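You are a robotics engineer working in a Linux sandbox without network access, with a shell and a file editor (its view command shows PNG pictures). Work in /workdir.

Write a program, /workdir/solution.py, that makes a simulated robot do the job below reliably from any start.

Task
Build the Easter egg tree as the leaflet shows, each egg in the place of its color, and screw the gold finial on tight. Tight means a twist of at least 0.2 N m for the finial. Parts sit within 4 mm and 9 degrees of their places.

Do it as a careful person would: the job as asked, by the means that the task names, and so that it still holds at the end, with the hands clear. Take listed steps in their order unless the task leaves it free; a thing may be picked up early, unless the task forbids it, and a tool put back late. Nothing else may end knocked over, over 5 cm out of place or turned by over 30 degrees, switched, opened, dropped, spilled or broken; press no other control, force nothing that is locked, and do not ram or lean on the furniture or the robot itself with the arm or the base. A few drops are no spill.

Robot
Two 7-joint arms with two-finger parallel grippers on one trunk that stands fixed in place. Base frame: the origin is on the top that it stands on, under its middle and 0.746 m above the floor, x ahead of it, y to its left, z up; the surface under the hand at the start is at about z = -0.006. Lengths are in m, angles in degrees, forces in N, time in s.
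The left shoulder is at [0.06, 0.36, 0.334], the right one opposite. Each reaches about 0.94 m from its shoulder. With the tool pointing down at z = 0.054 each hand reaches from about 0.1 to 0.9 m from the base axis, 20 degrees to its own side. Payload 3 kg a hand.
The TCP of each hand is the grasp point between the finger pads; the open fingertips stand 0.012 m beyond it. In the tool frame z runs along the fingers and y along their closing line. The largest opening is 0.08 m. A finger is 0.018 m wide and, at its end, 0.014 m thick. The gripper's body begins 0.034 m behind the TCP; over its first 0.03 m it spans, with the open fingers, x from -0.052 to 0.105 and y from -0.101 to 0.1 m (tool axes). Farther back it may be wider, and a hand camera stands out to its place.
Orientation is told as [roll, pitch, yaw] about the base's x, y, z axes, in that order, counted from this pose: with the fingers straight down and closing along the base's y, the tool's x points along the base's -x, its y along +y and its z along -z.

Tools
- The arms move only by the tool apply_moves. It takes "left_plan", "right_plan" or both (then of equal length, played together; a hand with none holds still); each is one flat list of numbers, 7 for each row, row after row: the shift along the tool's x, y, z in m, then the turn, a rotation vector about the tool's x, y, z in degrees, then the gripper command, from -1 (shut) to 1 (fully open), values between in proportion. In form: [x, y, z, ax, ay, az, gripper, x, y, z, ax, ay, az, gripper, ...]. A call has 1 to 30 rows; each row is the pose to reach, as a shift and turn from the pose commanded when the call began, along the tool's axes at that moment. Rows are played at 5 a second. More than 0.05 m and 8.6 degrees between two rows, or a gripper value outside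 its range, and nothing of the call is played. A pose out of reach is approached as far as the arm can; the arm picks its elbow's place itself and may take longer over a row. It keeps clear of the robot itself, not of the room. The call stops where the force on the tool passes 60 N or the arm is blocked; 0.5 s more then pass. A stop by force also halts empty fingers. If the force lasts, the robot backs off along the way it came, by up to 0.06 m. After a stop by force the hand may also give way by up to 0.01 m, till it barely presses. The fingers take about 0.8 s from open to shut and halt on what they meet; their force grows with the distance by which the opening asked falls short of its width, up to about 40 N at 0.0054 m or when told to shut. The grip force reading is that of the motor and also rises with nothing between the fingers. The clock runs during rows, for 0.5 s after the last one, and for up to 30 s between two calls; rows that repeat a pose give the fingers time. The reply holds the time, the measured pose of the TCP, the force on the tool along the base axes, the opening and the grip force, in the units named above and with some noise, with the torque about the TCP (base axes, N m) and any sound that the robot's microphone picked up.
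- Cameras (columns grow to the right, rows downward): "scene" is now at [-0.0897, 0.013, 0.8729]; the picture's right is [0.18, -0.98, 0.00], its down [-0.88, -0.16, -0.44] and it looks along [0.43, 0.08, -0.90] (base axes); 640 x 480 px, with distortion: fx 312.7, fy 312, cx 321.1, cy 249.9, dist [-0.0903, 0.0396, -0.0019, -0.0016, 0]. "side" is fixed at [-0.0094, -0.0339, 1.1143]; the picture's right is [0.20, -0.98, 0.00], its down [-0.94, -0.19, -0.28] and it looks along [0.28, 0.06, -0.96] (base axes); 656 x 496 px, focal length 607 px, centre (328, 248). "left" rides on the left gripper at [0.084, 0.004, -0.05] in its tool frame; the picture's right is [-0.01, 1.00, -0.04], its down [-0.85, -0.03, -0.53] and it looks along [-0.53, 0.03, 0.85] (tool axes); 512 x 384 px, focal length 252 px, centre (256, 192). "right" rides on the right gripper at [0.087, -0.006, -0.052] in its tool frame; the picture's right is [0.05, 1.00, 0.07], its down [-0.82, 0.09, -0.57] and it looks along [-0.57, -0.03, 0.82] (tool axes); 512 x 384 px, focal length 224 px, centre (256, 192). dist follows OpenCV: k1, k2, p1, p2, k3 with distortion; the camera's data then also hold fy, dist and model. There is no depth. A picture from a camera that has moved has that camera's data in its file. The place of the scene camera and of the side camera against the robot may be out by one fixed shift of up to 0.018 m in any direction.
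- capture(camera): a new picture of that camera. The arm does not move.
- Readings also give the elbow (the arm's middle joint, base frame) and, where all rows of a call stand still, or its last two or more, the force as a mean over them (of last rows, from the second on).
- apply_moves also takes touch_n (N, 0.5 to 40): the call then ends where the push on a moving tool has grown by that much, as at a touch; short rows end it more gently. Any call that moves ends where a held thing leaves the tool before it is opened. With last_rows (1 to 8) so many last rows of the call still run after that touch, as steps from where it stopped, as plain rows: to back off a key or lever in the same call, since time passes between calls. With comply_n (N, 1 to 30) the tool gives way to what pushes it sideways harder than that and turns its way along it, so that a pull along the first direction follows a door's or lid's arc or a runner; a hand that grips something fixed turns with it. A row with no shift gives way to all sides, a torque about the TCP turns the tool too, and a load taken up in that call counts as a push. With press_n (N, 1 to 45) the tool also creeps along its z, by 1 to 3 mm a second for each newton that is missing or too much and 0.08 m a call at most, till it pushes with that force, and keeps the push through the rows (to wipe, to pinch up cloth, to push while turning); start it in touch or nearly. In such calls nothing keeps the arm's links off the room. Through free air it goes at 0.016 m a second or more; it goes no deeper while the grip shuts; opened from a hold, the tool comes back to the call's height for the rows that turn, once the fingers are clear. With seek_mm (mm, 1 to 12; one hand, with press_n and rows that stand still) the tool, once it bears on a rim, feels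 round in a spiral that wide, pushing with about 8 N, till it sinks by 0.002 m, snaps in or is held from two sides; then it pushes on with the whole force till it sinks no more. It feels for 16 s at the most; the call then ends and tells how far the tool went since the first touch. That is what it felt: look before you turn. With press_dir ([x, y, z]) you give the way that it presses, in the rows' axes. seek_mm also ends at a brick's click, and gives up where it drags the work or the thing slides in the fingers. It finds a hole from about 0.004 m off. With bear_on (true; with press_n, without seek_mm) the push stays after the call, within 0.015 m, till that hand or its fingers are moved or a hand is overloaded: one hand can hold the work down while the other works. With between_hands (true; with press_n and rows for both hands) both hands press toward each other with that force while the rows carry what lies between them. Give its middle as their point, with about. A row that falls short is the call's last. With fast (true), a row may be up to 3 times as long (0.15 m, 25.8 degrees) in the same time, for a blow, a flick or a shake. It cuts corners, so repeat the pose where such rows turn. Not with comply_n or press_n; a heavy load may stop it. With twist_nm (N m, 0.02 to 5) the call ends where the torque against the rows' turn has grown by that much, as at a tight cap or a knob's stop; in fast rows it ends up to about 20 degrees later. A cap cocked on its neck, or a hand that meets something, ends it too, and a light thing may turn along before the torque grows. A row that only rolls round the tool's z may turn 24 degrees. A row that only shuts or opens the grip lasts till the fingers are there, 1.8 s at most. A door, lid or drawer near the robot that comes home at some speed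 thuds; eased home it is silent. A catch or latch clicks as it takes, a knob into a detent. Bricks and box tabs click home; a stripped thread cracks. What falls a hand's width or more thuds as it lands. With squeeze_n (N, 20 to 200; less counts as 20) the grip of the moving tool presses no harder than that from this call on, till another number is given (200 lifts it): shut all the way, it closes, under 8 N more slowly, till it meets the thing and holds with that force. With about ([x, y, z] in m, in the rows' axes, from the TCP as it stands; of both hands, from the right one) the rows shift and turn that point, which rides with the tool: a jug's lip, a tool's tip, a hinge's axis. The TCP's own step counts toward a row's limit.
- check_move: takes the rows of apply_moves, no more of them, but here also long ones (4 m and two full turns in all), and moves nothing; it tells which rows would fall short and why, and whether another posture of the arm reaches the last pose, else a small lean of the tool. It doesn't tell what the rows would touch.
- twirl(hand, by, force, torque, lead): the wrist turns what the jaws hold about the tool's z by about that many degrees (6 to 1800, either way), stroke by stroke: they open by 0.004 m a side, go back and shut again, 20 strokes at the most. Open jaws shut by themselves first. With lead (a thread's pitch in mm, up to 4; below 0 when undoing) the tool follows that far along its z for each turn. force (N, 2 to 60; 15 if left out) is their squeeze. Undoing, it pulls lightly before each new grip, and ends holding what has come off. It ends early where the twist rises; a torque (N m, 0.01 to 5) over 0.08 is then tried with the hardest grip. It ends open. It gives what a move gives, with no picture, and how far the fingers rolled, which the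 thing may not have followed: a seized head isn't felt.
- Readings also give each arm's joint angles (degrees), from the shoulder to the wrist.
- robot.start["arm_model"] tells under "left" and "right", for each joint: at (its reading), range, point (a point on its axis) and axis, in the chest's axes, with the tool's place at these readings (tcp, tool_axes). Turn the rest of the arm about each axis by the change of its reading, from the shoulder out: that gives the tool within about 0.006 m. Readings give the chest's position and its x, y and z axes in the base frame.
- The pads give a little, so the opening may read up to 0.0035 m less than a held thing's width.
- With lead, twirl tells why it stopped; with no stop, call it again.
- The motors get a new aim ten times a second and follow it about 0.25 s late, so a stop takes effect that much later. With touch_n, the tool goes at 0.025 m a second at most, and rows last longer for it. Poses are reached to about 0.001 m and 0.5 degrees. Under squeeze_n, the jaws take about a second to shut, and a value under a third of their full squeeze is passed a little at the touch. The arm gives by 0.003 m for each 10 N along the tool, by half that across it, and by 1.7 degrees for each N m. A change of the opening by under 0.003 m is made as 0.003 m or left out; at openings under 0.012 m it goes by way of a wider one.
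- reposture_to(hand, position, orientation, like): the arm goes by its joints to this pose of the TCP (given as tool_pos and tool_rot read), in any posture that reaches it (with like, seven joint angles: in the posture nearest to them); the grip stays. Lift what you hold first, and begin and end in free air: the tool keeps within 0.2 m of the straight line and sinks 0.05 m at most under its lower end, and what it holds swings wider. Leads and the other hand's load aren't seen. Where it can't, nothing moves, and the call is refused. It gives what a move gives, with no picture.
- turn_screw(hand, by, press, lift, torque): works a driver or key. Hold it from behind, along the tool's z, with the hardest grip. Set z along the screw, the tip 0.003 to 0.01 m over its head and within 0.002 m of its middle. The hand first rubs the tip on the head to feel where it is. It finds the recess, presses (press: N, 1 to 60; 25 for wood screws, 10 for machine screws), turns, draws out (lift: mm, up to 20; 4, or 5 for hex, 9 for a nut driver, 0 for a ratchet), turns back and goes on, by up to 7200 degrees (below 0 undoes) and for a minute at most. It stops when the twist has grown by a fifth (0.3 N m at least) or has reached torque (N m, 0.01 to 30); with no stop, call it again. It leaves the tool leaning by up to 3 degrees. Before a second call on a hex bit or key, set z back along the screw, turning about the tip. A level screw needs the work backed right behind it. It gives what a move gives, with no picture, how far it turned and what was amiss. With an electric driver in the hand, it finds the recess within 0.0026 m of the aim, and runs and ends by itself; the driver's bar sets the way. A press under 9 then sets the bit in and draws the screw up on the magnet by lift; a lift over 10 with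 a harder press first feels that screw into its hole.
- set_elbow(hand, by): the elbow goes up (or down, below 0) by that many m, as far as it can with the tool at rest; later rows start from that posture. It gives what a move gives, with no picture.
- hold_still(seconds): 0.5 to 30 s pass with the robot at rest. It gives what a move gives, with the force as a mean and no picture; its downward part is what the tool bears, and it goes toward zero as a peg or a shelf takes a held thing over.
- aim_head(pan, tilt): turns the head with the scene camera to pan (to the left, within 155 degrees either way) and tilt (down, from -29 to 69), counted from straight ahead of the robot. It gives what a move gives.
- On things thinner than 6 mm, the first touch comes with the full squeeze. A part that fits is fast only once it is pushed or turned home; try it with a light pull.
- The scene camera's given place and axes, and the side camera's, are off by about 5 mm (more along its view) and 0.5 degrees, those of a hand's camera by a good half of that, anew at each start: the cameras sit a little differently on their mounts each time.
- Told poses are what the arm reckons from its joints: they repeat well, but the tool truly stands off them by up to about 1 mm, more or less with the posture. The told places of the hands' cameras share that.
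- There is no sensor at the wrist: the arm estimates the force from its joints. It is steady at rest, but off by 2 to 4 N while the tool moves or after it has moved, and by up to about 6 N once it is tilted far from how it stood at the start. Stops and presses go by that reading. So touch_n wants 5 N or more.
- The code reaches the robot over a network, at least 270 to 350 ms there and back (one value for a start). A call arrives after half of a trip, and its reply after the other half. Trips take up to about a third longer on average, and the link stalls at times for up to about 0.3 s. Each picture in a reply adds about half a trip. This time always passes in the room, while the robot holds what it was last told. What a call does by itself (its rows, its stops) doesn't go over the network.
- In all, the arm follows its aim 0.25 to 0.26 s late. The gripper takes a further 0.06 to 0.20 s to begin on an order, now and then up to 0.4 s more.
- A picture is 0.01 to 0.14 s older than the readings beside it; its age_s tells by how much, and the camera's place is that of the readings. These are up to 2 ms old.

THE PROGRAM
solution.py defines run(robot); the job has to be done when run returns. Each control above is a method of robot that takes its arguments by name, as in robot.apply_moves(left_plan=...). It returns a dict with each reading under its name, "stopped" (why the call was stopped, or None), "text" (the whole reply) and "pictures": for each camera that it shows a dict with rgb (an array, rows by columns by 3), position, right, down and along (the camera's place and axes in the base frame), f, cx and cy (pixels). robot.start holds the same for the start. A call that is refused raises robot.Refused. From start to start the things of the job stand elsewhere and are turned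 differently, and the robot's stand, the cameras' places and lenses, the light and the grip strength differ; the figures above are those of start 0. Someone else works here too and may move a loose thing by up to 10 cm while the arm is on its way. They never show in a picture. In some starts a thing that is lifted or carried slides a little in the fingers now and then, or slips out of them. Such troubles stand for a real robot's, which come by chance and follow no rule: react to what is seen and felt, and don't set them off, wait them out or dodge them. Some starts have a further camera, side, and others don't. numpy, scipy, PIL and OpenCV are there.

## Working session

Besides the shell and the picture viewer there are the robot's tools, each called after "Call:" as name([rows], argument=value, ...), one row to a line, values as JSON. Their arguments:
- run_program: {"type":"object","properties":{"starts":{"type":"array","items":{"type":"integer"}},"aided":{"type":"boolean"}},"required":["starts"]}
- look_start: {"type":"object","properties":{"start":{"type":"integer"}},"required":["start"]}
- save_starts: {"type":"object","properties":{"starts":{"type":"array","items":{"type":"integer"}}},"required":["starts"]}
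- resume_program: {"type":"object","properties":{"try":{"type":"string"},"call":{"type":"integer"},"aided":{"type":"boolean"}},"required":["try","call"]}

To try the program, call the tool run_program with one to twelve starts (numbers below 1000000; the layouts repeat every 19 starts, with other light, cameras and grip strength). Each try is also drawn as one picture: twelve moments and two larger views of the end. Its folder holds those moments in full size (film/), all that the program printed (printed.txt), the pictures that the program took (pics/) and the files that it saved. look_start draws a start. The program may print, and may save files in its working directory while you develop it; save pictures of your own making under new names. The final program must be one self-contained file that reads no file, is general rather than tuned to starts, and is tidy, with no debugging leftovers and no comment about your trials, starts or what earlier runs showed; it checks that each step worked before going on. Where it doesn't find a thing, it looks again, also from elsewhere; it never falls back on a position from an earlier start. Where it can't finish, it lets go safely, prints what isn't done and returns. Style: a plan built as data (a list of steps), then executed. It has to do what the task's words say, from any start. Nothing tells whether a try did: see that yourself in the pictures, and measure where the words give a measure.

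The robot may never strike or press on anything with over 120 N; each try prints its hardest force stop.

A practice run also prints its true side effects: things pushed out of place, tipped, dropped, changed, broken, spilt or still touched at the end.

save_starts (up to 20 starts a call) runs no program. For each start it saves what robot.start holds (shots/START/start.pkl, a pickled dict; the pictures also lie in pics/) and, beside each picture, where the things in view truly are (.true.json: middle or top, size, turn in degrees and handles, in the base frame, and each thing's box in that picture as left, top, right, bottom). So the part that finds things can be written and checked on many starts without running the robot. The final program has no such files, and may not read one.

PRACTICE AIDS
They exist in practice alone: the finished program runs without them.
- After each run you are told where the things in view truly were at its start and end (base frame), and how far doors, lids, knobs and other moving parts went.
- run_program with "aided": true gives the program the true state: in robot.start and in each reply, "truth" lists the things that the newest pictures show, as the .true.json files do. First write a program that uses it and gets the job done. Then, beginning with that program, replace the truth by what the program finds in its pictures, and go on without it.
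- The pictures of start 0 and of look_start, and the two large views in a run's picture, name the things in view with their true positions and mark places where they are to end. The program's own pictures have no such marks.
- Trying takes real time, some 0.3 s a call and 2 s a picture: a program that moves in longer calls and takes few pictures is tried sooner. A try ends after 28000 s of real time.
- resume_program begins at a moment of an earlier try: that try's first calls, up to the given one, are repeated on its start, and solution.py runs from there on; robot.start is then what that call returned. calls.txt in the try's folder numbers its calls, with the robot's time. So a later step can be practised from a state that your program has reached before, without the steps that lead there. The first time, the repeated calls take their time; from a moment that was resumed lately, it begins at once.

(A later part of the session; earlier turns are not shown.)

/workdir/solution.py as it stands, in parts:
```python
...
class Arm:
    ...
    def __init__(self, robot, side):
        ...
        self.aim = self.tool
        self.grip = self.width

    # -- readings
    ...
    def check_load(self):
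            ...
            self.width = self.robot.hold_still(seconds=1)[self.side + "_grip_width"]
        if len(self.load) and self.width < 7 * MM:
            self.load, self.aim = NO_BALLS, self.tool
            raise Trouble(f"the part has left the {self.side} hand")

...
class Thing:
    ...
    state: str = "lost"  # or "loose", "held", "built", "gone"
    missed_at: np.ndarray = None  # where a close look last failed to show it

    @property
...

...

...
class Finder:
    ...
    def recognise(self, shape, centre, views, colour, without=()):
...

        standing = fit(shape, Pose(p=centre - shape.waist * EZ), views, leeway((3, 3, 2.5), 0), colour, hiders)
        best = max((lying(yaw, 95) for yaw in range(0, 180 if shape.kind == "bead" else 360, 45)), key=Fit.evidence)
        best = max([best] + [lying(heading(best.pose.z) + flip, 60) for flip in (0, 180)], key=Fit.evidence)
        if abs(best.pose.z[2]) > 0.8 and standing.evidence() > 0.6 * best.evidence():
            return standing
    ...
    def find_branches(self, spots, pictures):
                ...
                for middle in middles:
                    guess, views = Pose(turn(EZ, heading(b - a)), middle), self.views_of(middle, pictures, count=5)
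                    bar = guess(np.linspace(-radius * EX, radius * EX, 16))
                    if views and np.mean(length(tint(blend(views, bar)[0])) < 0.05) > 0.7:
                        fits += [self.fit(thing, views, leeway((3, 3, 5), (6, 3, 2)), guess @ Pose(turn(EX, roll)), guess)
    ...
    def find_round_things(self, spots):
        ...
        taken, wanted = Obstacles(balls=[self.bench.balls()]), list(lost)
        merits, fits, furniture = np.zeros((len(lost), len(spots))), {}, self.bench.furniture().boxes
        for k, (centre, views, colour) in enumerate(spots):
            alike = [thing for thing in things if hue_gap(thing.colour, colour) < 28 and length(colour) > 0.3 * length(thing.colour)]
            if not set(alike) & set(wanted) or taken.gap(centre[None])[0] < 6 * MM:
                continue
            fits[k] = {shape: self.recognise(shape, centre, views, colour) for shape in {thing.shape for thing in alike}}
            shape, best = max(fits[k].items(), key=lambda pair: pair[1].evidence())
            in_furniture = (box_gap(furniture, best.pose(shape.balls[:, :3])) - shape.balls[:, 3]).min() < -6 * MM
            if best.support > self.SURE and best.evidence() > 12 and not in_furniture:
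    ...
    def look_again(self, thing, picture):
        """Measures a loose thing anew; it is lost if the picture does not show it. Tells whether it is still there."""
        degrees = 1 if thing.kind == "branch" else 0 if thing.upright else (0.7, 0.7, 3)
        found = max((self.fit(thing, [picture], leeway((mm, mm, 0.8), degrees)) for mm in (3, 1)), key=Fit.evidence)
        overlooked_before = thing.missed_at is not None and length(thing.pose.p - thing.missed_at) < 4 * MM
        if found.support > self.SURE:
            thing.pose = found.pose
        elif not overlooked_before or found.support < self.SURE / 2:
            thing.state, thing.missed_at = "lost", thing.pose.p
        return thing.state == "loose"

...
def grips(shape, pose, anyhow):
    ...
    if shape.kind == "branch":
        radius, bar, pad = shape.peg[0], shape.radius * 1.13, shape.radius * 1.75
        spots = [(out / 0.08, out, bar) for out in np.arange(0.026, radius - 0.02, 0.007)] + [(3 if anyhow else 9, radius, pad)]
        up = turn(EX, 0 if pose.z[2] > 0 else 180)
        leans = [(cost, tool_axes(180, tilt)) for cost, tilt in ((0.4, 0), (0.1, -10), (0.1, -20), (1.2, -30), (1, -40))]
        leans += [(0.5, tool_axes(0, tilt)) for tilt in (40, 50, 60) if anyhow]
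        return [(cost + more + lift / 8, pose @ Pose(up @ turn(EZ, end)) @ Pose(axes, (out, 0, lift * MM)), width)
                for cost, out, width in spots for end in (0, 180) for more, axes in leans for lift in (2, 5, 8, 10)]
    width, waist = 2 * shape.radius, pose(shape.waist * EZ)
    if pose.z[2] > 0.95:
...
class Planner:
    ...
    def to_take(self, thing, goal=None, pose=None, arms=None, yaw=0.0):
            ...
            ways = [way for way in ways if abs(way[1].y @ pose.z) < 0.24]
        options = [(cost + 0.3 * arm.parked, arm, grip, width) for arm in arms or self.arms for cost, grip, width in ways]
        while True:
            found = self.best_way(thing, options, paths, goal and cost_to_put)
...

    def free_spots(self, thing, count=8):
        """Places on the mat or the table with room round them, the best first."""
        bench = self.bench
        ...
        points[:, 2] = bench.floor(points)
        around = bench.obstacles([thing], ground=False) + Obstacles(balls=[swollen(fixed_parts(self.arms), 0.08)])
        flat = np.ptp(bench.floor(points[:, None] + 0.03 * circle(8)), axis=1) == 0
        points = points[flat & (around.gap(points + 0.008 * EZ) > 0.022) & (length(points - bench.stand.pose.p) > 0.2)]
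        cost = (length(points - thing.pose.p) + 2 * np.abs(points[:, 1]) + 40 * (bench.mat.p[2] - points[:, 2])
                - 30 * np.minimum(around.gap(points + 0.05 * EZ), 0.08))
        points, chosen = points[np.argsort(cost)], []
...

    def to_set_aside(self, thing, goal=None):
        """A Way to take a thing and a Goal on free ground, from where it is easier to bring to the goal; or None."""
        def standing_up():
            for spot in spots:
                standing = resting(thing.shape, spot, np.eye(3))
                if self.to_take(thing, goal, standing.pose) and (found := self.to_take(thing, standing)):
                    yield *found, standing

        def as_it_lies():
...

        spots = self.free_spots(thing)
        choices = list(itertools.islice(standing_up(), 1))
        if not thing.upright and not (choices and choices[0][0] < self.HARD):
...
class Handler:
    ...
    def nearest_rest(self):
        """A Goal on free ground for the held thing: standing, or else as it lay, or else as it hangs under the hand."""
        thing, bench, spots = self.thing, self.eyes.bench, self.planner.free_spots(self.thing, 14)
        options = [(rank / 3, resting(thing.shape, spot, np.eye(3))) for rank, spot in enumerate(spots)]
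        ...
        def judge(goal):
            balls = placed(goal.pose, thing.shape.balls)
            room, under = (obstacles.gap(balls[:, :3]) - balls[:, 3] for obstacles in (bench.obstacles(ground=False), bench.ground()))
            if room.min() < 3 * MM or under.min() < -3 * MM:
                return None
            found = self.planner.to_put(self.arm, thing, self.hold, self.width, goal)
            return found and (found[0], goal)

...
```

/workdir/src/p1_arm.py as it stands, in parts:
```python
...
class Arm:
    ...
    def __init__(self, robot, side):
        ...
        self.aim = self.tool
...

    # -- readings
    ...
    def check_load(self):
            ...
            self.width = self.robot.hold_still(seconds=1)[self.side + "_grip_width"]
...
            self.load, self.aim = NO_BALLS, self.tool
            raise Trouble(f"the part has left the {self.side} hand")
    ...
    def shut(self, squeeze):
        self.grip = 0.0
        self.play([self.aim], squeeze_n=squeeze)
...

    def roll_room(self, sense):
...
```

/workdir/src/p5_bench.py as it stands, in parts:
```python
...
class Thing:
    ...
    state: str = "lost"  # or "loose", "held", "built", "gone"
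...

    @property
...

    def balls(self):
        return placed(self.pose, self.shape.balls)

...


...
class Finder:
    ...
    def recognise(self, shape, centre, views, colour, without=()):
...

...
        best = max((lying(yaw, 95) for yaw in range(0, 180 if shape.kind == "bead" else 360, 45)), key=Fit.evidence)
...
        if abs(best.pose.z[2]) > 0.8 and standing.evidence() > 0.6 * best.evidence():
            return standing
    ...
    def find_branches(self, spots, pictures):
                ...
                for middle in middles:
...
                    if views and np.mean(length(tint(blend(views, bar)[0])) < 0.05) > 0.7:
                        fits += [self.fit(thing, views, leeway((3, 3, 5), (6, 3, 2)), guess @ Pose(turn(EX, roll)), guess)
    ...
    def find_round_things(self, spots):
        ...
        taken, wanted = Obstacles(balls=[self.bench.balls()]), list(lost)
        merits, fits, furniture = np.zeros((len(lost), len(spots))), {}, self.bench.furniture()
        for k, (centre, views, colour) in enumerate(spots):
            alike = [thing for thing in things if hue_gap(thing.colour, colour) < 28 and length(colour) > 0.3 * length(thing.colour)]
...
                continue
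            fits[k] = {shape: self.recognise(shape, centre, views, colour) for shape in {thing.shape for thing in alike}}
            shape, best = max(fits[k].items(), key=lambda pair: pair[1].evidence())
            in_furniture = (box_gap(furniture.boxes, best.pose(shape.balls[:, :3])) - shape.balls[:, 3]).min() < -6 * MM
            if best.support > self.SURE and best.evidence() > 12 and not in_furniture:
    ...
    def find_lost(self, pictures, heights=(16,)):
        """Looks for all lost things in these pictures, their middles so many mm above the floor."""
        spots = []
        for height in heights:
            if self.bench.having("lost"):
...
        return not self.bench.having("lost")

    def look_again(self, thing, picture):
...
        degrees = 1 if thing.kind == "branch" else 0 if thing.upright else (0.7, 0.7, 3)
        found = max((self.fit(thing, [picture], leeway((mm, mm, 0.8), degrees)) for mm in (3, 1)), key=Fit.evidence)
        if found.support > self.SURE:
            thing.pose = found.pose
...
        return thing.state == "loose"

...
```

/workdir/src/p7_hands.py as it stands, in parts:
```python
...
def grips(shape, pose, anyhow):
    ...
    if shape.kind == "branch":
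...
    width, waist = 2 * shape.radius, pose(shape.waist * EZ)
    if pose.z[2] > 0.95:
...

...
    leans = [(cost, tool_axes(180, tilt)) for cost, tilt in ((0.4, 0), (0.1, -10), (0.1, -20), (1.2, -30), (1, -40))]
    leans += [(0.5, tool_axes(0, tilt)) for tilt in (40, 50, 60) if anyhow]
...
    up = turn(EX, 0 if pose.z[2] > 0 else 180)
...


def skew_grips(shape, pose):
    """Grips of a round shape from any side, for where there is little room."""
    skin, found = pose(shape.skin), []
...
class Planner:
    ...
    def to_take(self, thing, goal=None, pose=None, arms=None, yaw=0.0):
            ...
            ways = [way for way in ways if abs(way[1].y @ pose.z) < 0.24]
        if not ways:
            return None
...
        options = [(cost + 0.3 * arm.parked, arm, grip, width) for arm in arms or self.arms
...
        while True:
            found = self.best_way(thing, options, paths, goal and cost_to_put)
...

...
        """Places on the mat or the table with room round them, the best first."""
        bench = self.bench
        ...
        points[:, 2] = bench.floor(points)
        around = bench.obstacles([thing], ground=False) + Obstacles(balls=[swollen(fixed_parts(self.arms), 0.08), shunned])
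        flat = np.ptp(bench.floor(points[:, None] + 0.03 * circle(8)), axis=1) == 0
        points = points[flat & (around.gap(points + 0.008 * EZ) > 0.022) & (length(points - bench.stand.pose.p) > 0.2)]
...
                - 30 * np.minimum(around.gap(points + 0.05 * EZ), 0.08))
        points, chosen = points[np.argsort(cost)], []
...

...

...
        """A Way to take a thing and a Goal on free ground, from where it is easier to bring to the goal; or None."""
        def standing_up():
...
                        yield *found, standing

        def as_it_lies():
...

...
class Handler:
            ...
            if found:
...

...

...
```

```bash
cd /workdir && cat > dev/e_tmp.py <<'E'
from dev.ed import sub
# 1 the hand's body must clear the thing itself
sub('''        options = [(cost + 0.3 * arm.parked, arm, grip, width) for arm in arms or self.arms for cost, grip, width in ways]
''','''        if not ways:
            return None
        tools, itself = stacked([way[1] for way in ways]), Obstacles(balls=[placed(pose, thing.shape.balls)])
        options = [(cost + 0.3 * arm.parked, arm, grip, width) for arm in arms or self.arms
                   for (cost, grip, width), gap in zip(ways, arm.hand.body_gap(*tools, itself)) if gap > 3 * MM]
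''')
# 2 doubt
sub('''    missed_at: np.ndarray = None  # where a close look last failed to show it
''','''    doubted_at: np.ndarray = None
''')
sub('''    def balls(self):
        return placed(self.pose, self.shape.balls)
''','''    def balls(self):
        return placed(self.pose, self.shape.balls)

    def doubt(self, even_again=False):
        """Has it looked for anew, unless that was done at this very spot before. Tells whether it now counts as lost."""
        if even_again or self.doubted_at is None or length(self.pose.p - self.doubted_at) > 4 * MM:
            self.state, self.doubted_at = "lost", self.pose.p
        return self.state == "lost"
''')
sub('''        overlooked_before = thing.missed_at is not None and length(thing.pose.p - thing.missed_at) < 4 * MM
        if found.support > self.SURE:
            thing.pose = found.pose
        elif not overlooked_before or found.support < self.SURE / 2:
            thing.state, thing.missed_at = "lost", thing.pose.p
''','''        if found.support > self.SURE:
            thing.pose = found.pose
        elif found.count > 20:
            thing.doubt(even_again=found.support < self.SURE / 2)
''')
sub('"""Measures a loose thing anew; it is lost if the picture does not show it. Tells whether it is still there."""',
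    '"""Measures a loose thing anew; it is lost if the picture shows its place without it. Tells whether it is still there."""')
# 3 recognise
sub('''        standing = fit(shape, Pose(p=centre - shape.waist * EZ), views, leeway((3, 3, 2.5), 0), colour, hiders)
        best = max((lying(yaw, 95) for yaw in range(0, 180 if shape.kind == "bead" else 360, 45)), key=Fit.evidence)
        best = max([best] + [lying(heading(best.pose.z) + flip, 60) for flip in (0, 180)], key=Fit.evidence)
''','''        standing = max((fit(shape, Pose(p=centre + shift - shape.waist * EZ), views, leeway((3, 3, 2.5), 0), colour, hiders)
                        for shift in (0, *6 * MM * circle(5))), key=Fit.evidence)
        best = max((lying(yaw, 95) for yaw in range(0, 180 if shape.kind == "bead" else 360, 45)), key=Fit.evidence)
        best = max(best, lying(0, 0), *(lying(heading(best.pose.z) + flip, 60) for flip in (0, 180)), key=Fit.evidence)
''')
# 4 nothing floats
sub('''        merits, fits, furniture = np.zeros((len(lost), len(spots))), {}, self.bench.furniture().boxes
        for k, (centre, views, colour) in enumerate(spots):
            alike = [thing for thing in things if hue_gap(thing.colour, colour) < 28 and length(colour) > 0.3 * length(thing.colour)]
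            if not set(alike) & set(wanted) or taken.gap(centre[None])[0] < 6 * MM:
                continue
''','''        merits, fits, furniture = np.zeros((len(lost), len(spots))), {}, self.bench.furniture()
        for k, (centre, views, colour) in enumerate(spots):
            alike = [thing for thing in things if hue_gap(thing.colour, colour) < 28 and length(colour) > 0.3 * length(thing.colour)]
            afloat = (taken + furniture + self.bench.ground()).gap(centre[None])[0] > 24 * MM
            if not set(alike) & set(wanted) or taken.gap(centre[None])[0] < 6 * MM or afloat:
                continue
''')
sub("in_furniture = (box_gap(furniture, best","in_furniture = (box_gap(furniture.boxes, best")
# leaning branches
sub('''        for height in heights:
            if self.bench.having("lost"):
                spots = self.round_spots(pictures, height)
                self.find_branches(spots, pictures)
                self.find_round_things(spots)
''','''        spots = []
        for height in heights:
            if self.bench.having("lost"):
                spots.append(self.round_spots(pictures, height))
                self.find_branches(sum(spots, []), pictures)
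                self.find_round_things(spots[-1])
''')
sub('''                    guess, views = Pose(turn(EZ, heading(b - a)), middle), self.views_of(middle, pictures, count=5)
                    bar = guess(np.linspace(-radius * EX, radius * EX, 16))
''','''                    guess = Pose(turn(EZ, heading(b - a)) @ turn(EY, angle_between(b - a, EZ) - 90), middle)
                    bar, views = guess(np.linspace(-radius * EX, radius * EX, 16)), self.views_of(middle, pictures, count=5)
''')
# 5 setting aside
sub('''        near = [other for other in self.eyes.bench.having("loose")
                if other is not thing and other.kind != "branch" and length(other.pose.p - thing.pose.p) < 0.12 + thing.shape.reach]
        for moved in [thing, *sorted(near, key=lambda other: length(other.pose.p - thing.pose.p))]:
            found = self.planner.to_take(moved) and self.planner.to_set_aside(moved, goal if moved is thing else None)
            if found:
                self.take(moved, found[0])
                return self.put_down(found[1])
        raise Trouble(f"the {thing.name} is out of the hands' reach")
''','''        room = 0.12 + thing.shape.reach
        near = [other for other in self.eyes.bench.having("loose")
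                if other is not thing and other.kind != "branch" and length(other.pose.p - thing.pose.p) < room]
        near.sort(key=lambda other: length(other.pose.p - thing.pose.p))
        for moved, later, shunned in [(thing, goal, NO_BALLS), *((other, None, [(*thing.pose.p, room)]) for other in near)]:
            found = self.planner.to_take(moved) and self.planner.to_set_aside(moved, later, shunned)
            if found:
                self.take(moved, found[0])
                return self.put_down(found[1])
            if thing.doubt():
                break
        raise Trouble(f"the {thing.name} cannot be taken as it seems to lie")
''')
sub('''    def free_spots(self, thing, count=8):
''','''    def free_spots(self, thing, count=8, shunned=NO_BALLS):
''')
sub("Obstacles(balls=[swollen(fixed_parts(self.arms), 0.08)])","Obstacles(balls=[swollen(fixed_parts(self.arms), 0.08), shunned])")
sub('''        cost = (length(points - thing.pose.p) + 2 * np.abs(points[:, 1]) + 40 * (bench.mat.p[2] - points[:, 2])
''','''        off_mat = 1.5 if thing.kind == "bead" else 0.3  # a bead hardly shows on the bare table
        cost = (length(points - thing.pose.p) + 2 * np.abs(points[:, 1]) + off_mat * (points[:, 2] < bench.mat.p[2])
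''')
sub('''    def to_set_aside(self, thing, goal=None):
        """A Way to take a thing and a Goal on free ground, from where it is easier to bring to the goal; or None."""
        def standing_up():
            for spot in spots:
                standing = resting(thing.shape, spot, np.eye(3))
                if self.to_take(thing, goal, standing.pose) and (found := self.to_take(thing, standing)):
                    yield *found, standing
''','''    def has_room(self, thing, pose):
        balls = placed(pose, thing.shape.balls)
        around, under = (obstacles.gap(balls[:, :3]) - balls[:, 3]
                         for obstacles in (self.bench.obstacles([thing], ground=False), self.bench.ground()))
        return around.min() > 3 * MM and under.min() > -3 * MM

    def to_set_aside(self, thing, goal, shunned):
        """A Way to take a thing and a Goal on free ground, from where it is easier to bring to the goal; or None."""
        def standing_up():
            for spot, yaw in itertools.product(spots, (90, 0, 45, 135) if thing.kind == "branch" else (0,)):
                standing = resting(thing.shape, spot, turn(EZ, yaw))
                if self.has_room(thing, standing.pose) and self.to_take(thing, goal, standing.pose):
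                    if found := self.to_take(thing, standing):
                        yield *found, standing
''')
sub("        spots = self.free_spots(thing)\n","        spots = self.free_spots(thing, shunned=shunned)\n")
sub('''            balls = placed(goal.pose, thing.shape.balls)
            room, under = (obstacles.gap(balls[:, :3]) - balls[:, 3] for obstacles in (bench.obstacles(ground=False), bench.ground()))
            if room.min() < 3 * MM or under.min() < -3 * MM:
                return None
            found = self.planner.to_put(self.arm, thing, self.hold, self.width, goal)
''','''            found = self.planner.has_room(thing, goal.pose) and self.planner.to_put(self.arm, thing, self.hold, self.width, goal)
''')
sub("thing, bench, spots = self.thing, self.eyes.bench, self.planner.free_spots(self.thing, 14)","thing, spots = self.thing, self.planner.free_spots(self.thing, 14)")
# 6 peg grips
sub('''        radius, bar, pad = shape.peg[0], shape.radius * 1.13, shape.radius * 1.75
        spots = [(out / 0.08, out, bar) for out in np.arange(0.026, radius - 0.02, 0.007)] + [(3 if anyhow else 9, radius, pad)]
        up = turn(EX, 0 if pose.z[2] > 0 else 180)
        leans = [(cost, tool_axes(180, tilt)) for cost, tilt in ((0.4, 0), (0.1, -10), (0.1, -20), (1.2, -30), (1, -40))]
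        leans += [(0.5, tool_axes(0, tilt)) for tilt in (40, 50, 60) if anyhow]
        return [(cost + more + lift / 8, pose @ Pose(up @ turn(EZ, end)) @ Pose(axes, (out, 0, lift * MM)), width)
                for cost, out, width in spots for end in (0, 180) for more, axes in leans for lift in (2, 5, 8, 10)]
''','''        return branch_grips(shape, pose, anyhow)
''')
sub('''def skew_grips(shape, pose):
''','''def branch_grips(shape, pose, anyhow):
    """Grips across a branch's bar or a round end, or from any side on a peg."""
    (radius, _, top), (bar, end, peg) = shape.peg, shape.radius * np.array([1.13, 1.75, 0.37])
    spots = [(out / 0.08, out, bar) for out in np.arange(0.026, radius - 0.02, 0.007)] + [(3 if anyhow else 9, radius, end)]
    leans = [(cost, tool_axes(180, tilt)) for cost, tilt in ((0.4, 0), (0.1, -10), (0.1, -20), (1.2, -30), (1, -40))]
    leans += [(0.5, tool_axes(0, tilt)) for tilt in (40, 50, 60) if anyhow]
    found = [(cost + more + lift / 8, Pose(axes, (out, 0, lift * MM)), width)
             for cost, out, width in spots for more, axes in leans for lift in (2, 5, 8, 10)]
    if anyhow and pose.z[2] > 0:
        found += [(8, Pose(tool_axes(yaw), (radius, 0, top + 13.5 * MM)), peg) for yaw in range(0, 360, 30)]
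    up = turn(EX, 0 if pose.z[2] > 0 else 180)
    return [(cost, pose @ Pose(up @ turn(EZ, side)) @ grip, width) for cost, grip, width in found for side in (0, 180)]


def skew_grips(shape, pose):
''')
sub("        if len(self.load) and self.width < 7 * MM:\n","        if len(self.load) and self.width < self.bite / 3:\n")
sub('''        self.play([self.aim], squeeze_n=squeeze)
''','''        self.play([self.aim], squeeze_n=squeeze)
        self.bite = self.width
''')
sub("        self.grip = self.width\n","        self.grip = self.bite = self.width\n")
E
python -m dev.e_tmp; grep -n "bite\|missed_at" src/*.py dev/*.py | grep -v e_tmp | cut -c1-140; sed -n 36,58p src/p3_shapes.py
```

```text
src/p1_arm.py:267:        self.grip = self.bite = self.width
src/p1_arm.py:429:        if len(self.load) and self.width < self.bite / 3:
src/p1_arm.py:464:        self.bite = self.width
def ball_ring(radius, height, size, count, at=(0, 0, 0)):
    return np.c_[circle(count) * radius + height * EZ + at, np.full(count, size)]


class Shape:
    """A rigid form: convex pieces in layers from back to front, edges on its surface, and balls that fill it."""

    def __init__(self, kind, layers, marks, balls, unit_length, peg=(0, 0, 0)):
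        self.kind = kind
        self.pieces = [(rank, piece * unit_length) for rank, layer in enumerate(layers) for piece in layer]
        self.marks = np.vstack([np.zeros((0, 10)), *marks]) * np.repeat([unit_length, 1], [3, 7])
        self.balls = np.vstack([NO_BALLS, *balls]) * unit_length
        self.skin = np.vstack([piece for _, piece in self.pieces])
        self.reach, self.radius, self.top = self.skin.max(0)
        self.foot = -self.skin[:, 2].min()
        self.waist = self.skin[self.skin[:, 1] > 0.99 * self.radius, 2].mean()
        self.peg = np.array(peg) * unit_length

    def depth_below(self, R):
        """How far the shape reaches under its origin when it is turned like this."""
        return -(self.skin @ R[2]).min()

    def edges(self, picture, pose, spacing=2.5):
```

```bash
cd /workdir && ls && ls dev runs && wc -l src/*.py && cat dev/build.sh
```

```text
dev
log.txt
pics
runs
shots
solution.py
src
start0
view
dev:
a4.py
a6.py
a7.py
a8.py
a9.py
b1.py
b2.py
b3.py
b4.py
b5.py
base0.py
build.sh
cal0.pkl
cal0.py
collect.py
debug.py
dims.py
dur.py
e_tmp.py
ed.py
exp1.py
exp2.py
exp3.py
exp4.py
exp5.py
exp6.py
exp7.py
exp8.py
exp9.py
explib.py
f2.py
fake.py
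ih.py
lg.sh
mc.py
mc2.py
mont.py
mv.py
o.py
o2.py
o3.py
o4.py
o5.py
off.py
pr.py
pr2.py
q1.py
q2.py
reach.py
spy.py
st.py
sum.sh
t1.py
t2.py
t3.py
t4.py
t5.py
t6.py
t7.py
tw.sh
util.py
v.py

runs:
039_start57
039_start58
039_start59
039_start60
039_start62
039_start63
040_start62
040_start64
040_start65
040_start80
040_start81
040_start83
048_start76
048_start77
048_start78
048_start79
049_start100
049_start101
049_start102
049_start103
049_start76
049_start99
   135 src/p0_head.py
   577 src/p1_arm.py
   168 src/p2_picture.py
   159 src/p3_shapes.py
   132 src/p4_fit.py
   282 src/p5_bench.py
   179 src/p6_eyes.py
   503 src/p7_hands.py
   307 src/p8_job.py
  2442 total
#!/bin/sh
cd /workdir
join() { for f in "$@"; do cat $f; done; }
python - "$@" <<'P'
import glob,sys,re
text='\n\n\n'.join(open(f).read().strip('\n') for f in sorted(glob.glob('src/p*.py')))+'\n'
if len(sys.argv)>1:
    text+=open('dev/spy.py').read()+open('dev/debug.py').read()
    if len(sys.argv)>2: text=text.replace('RESUME=None','RESUME=%r'%('/workdir/'+sys.argv[2]))
open('solution.py','w').write(text); compile(text,'solution.py','exec'); print(len(text.split('\n')),'lines')
P
```

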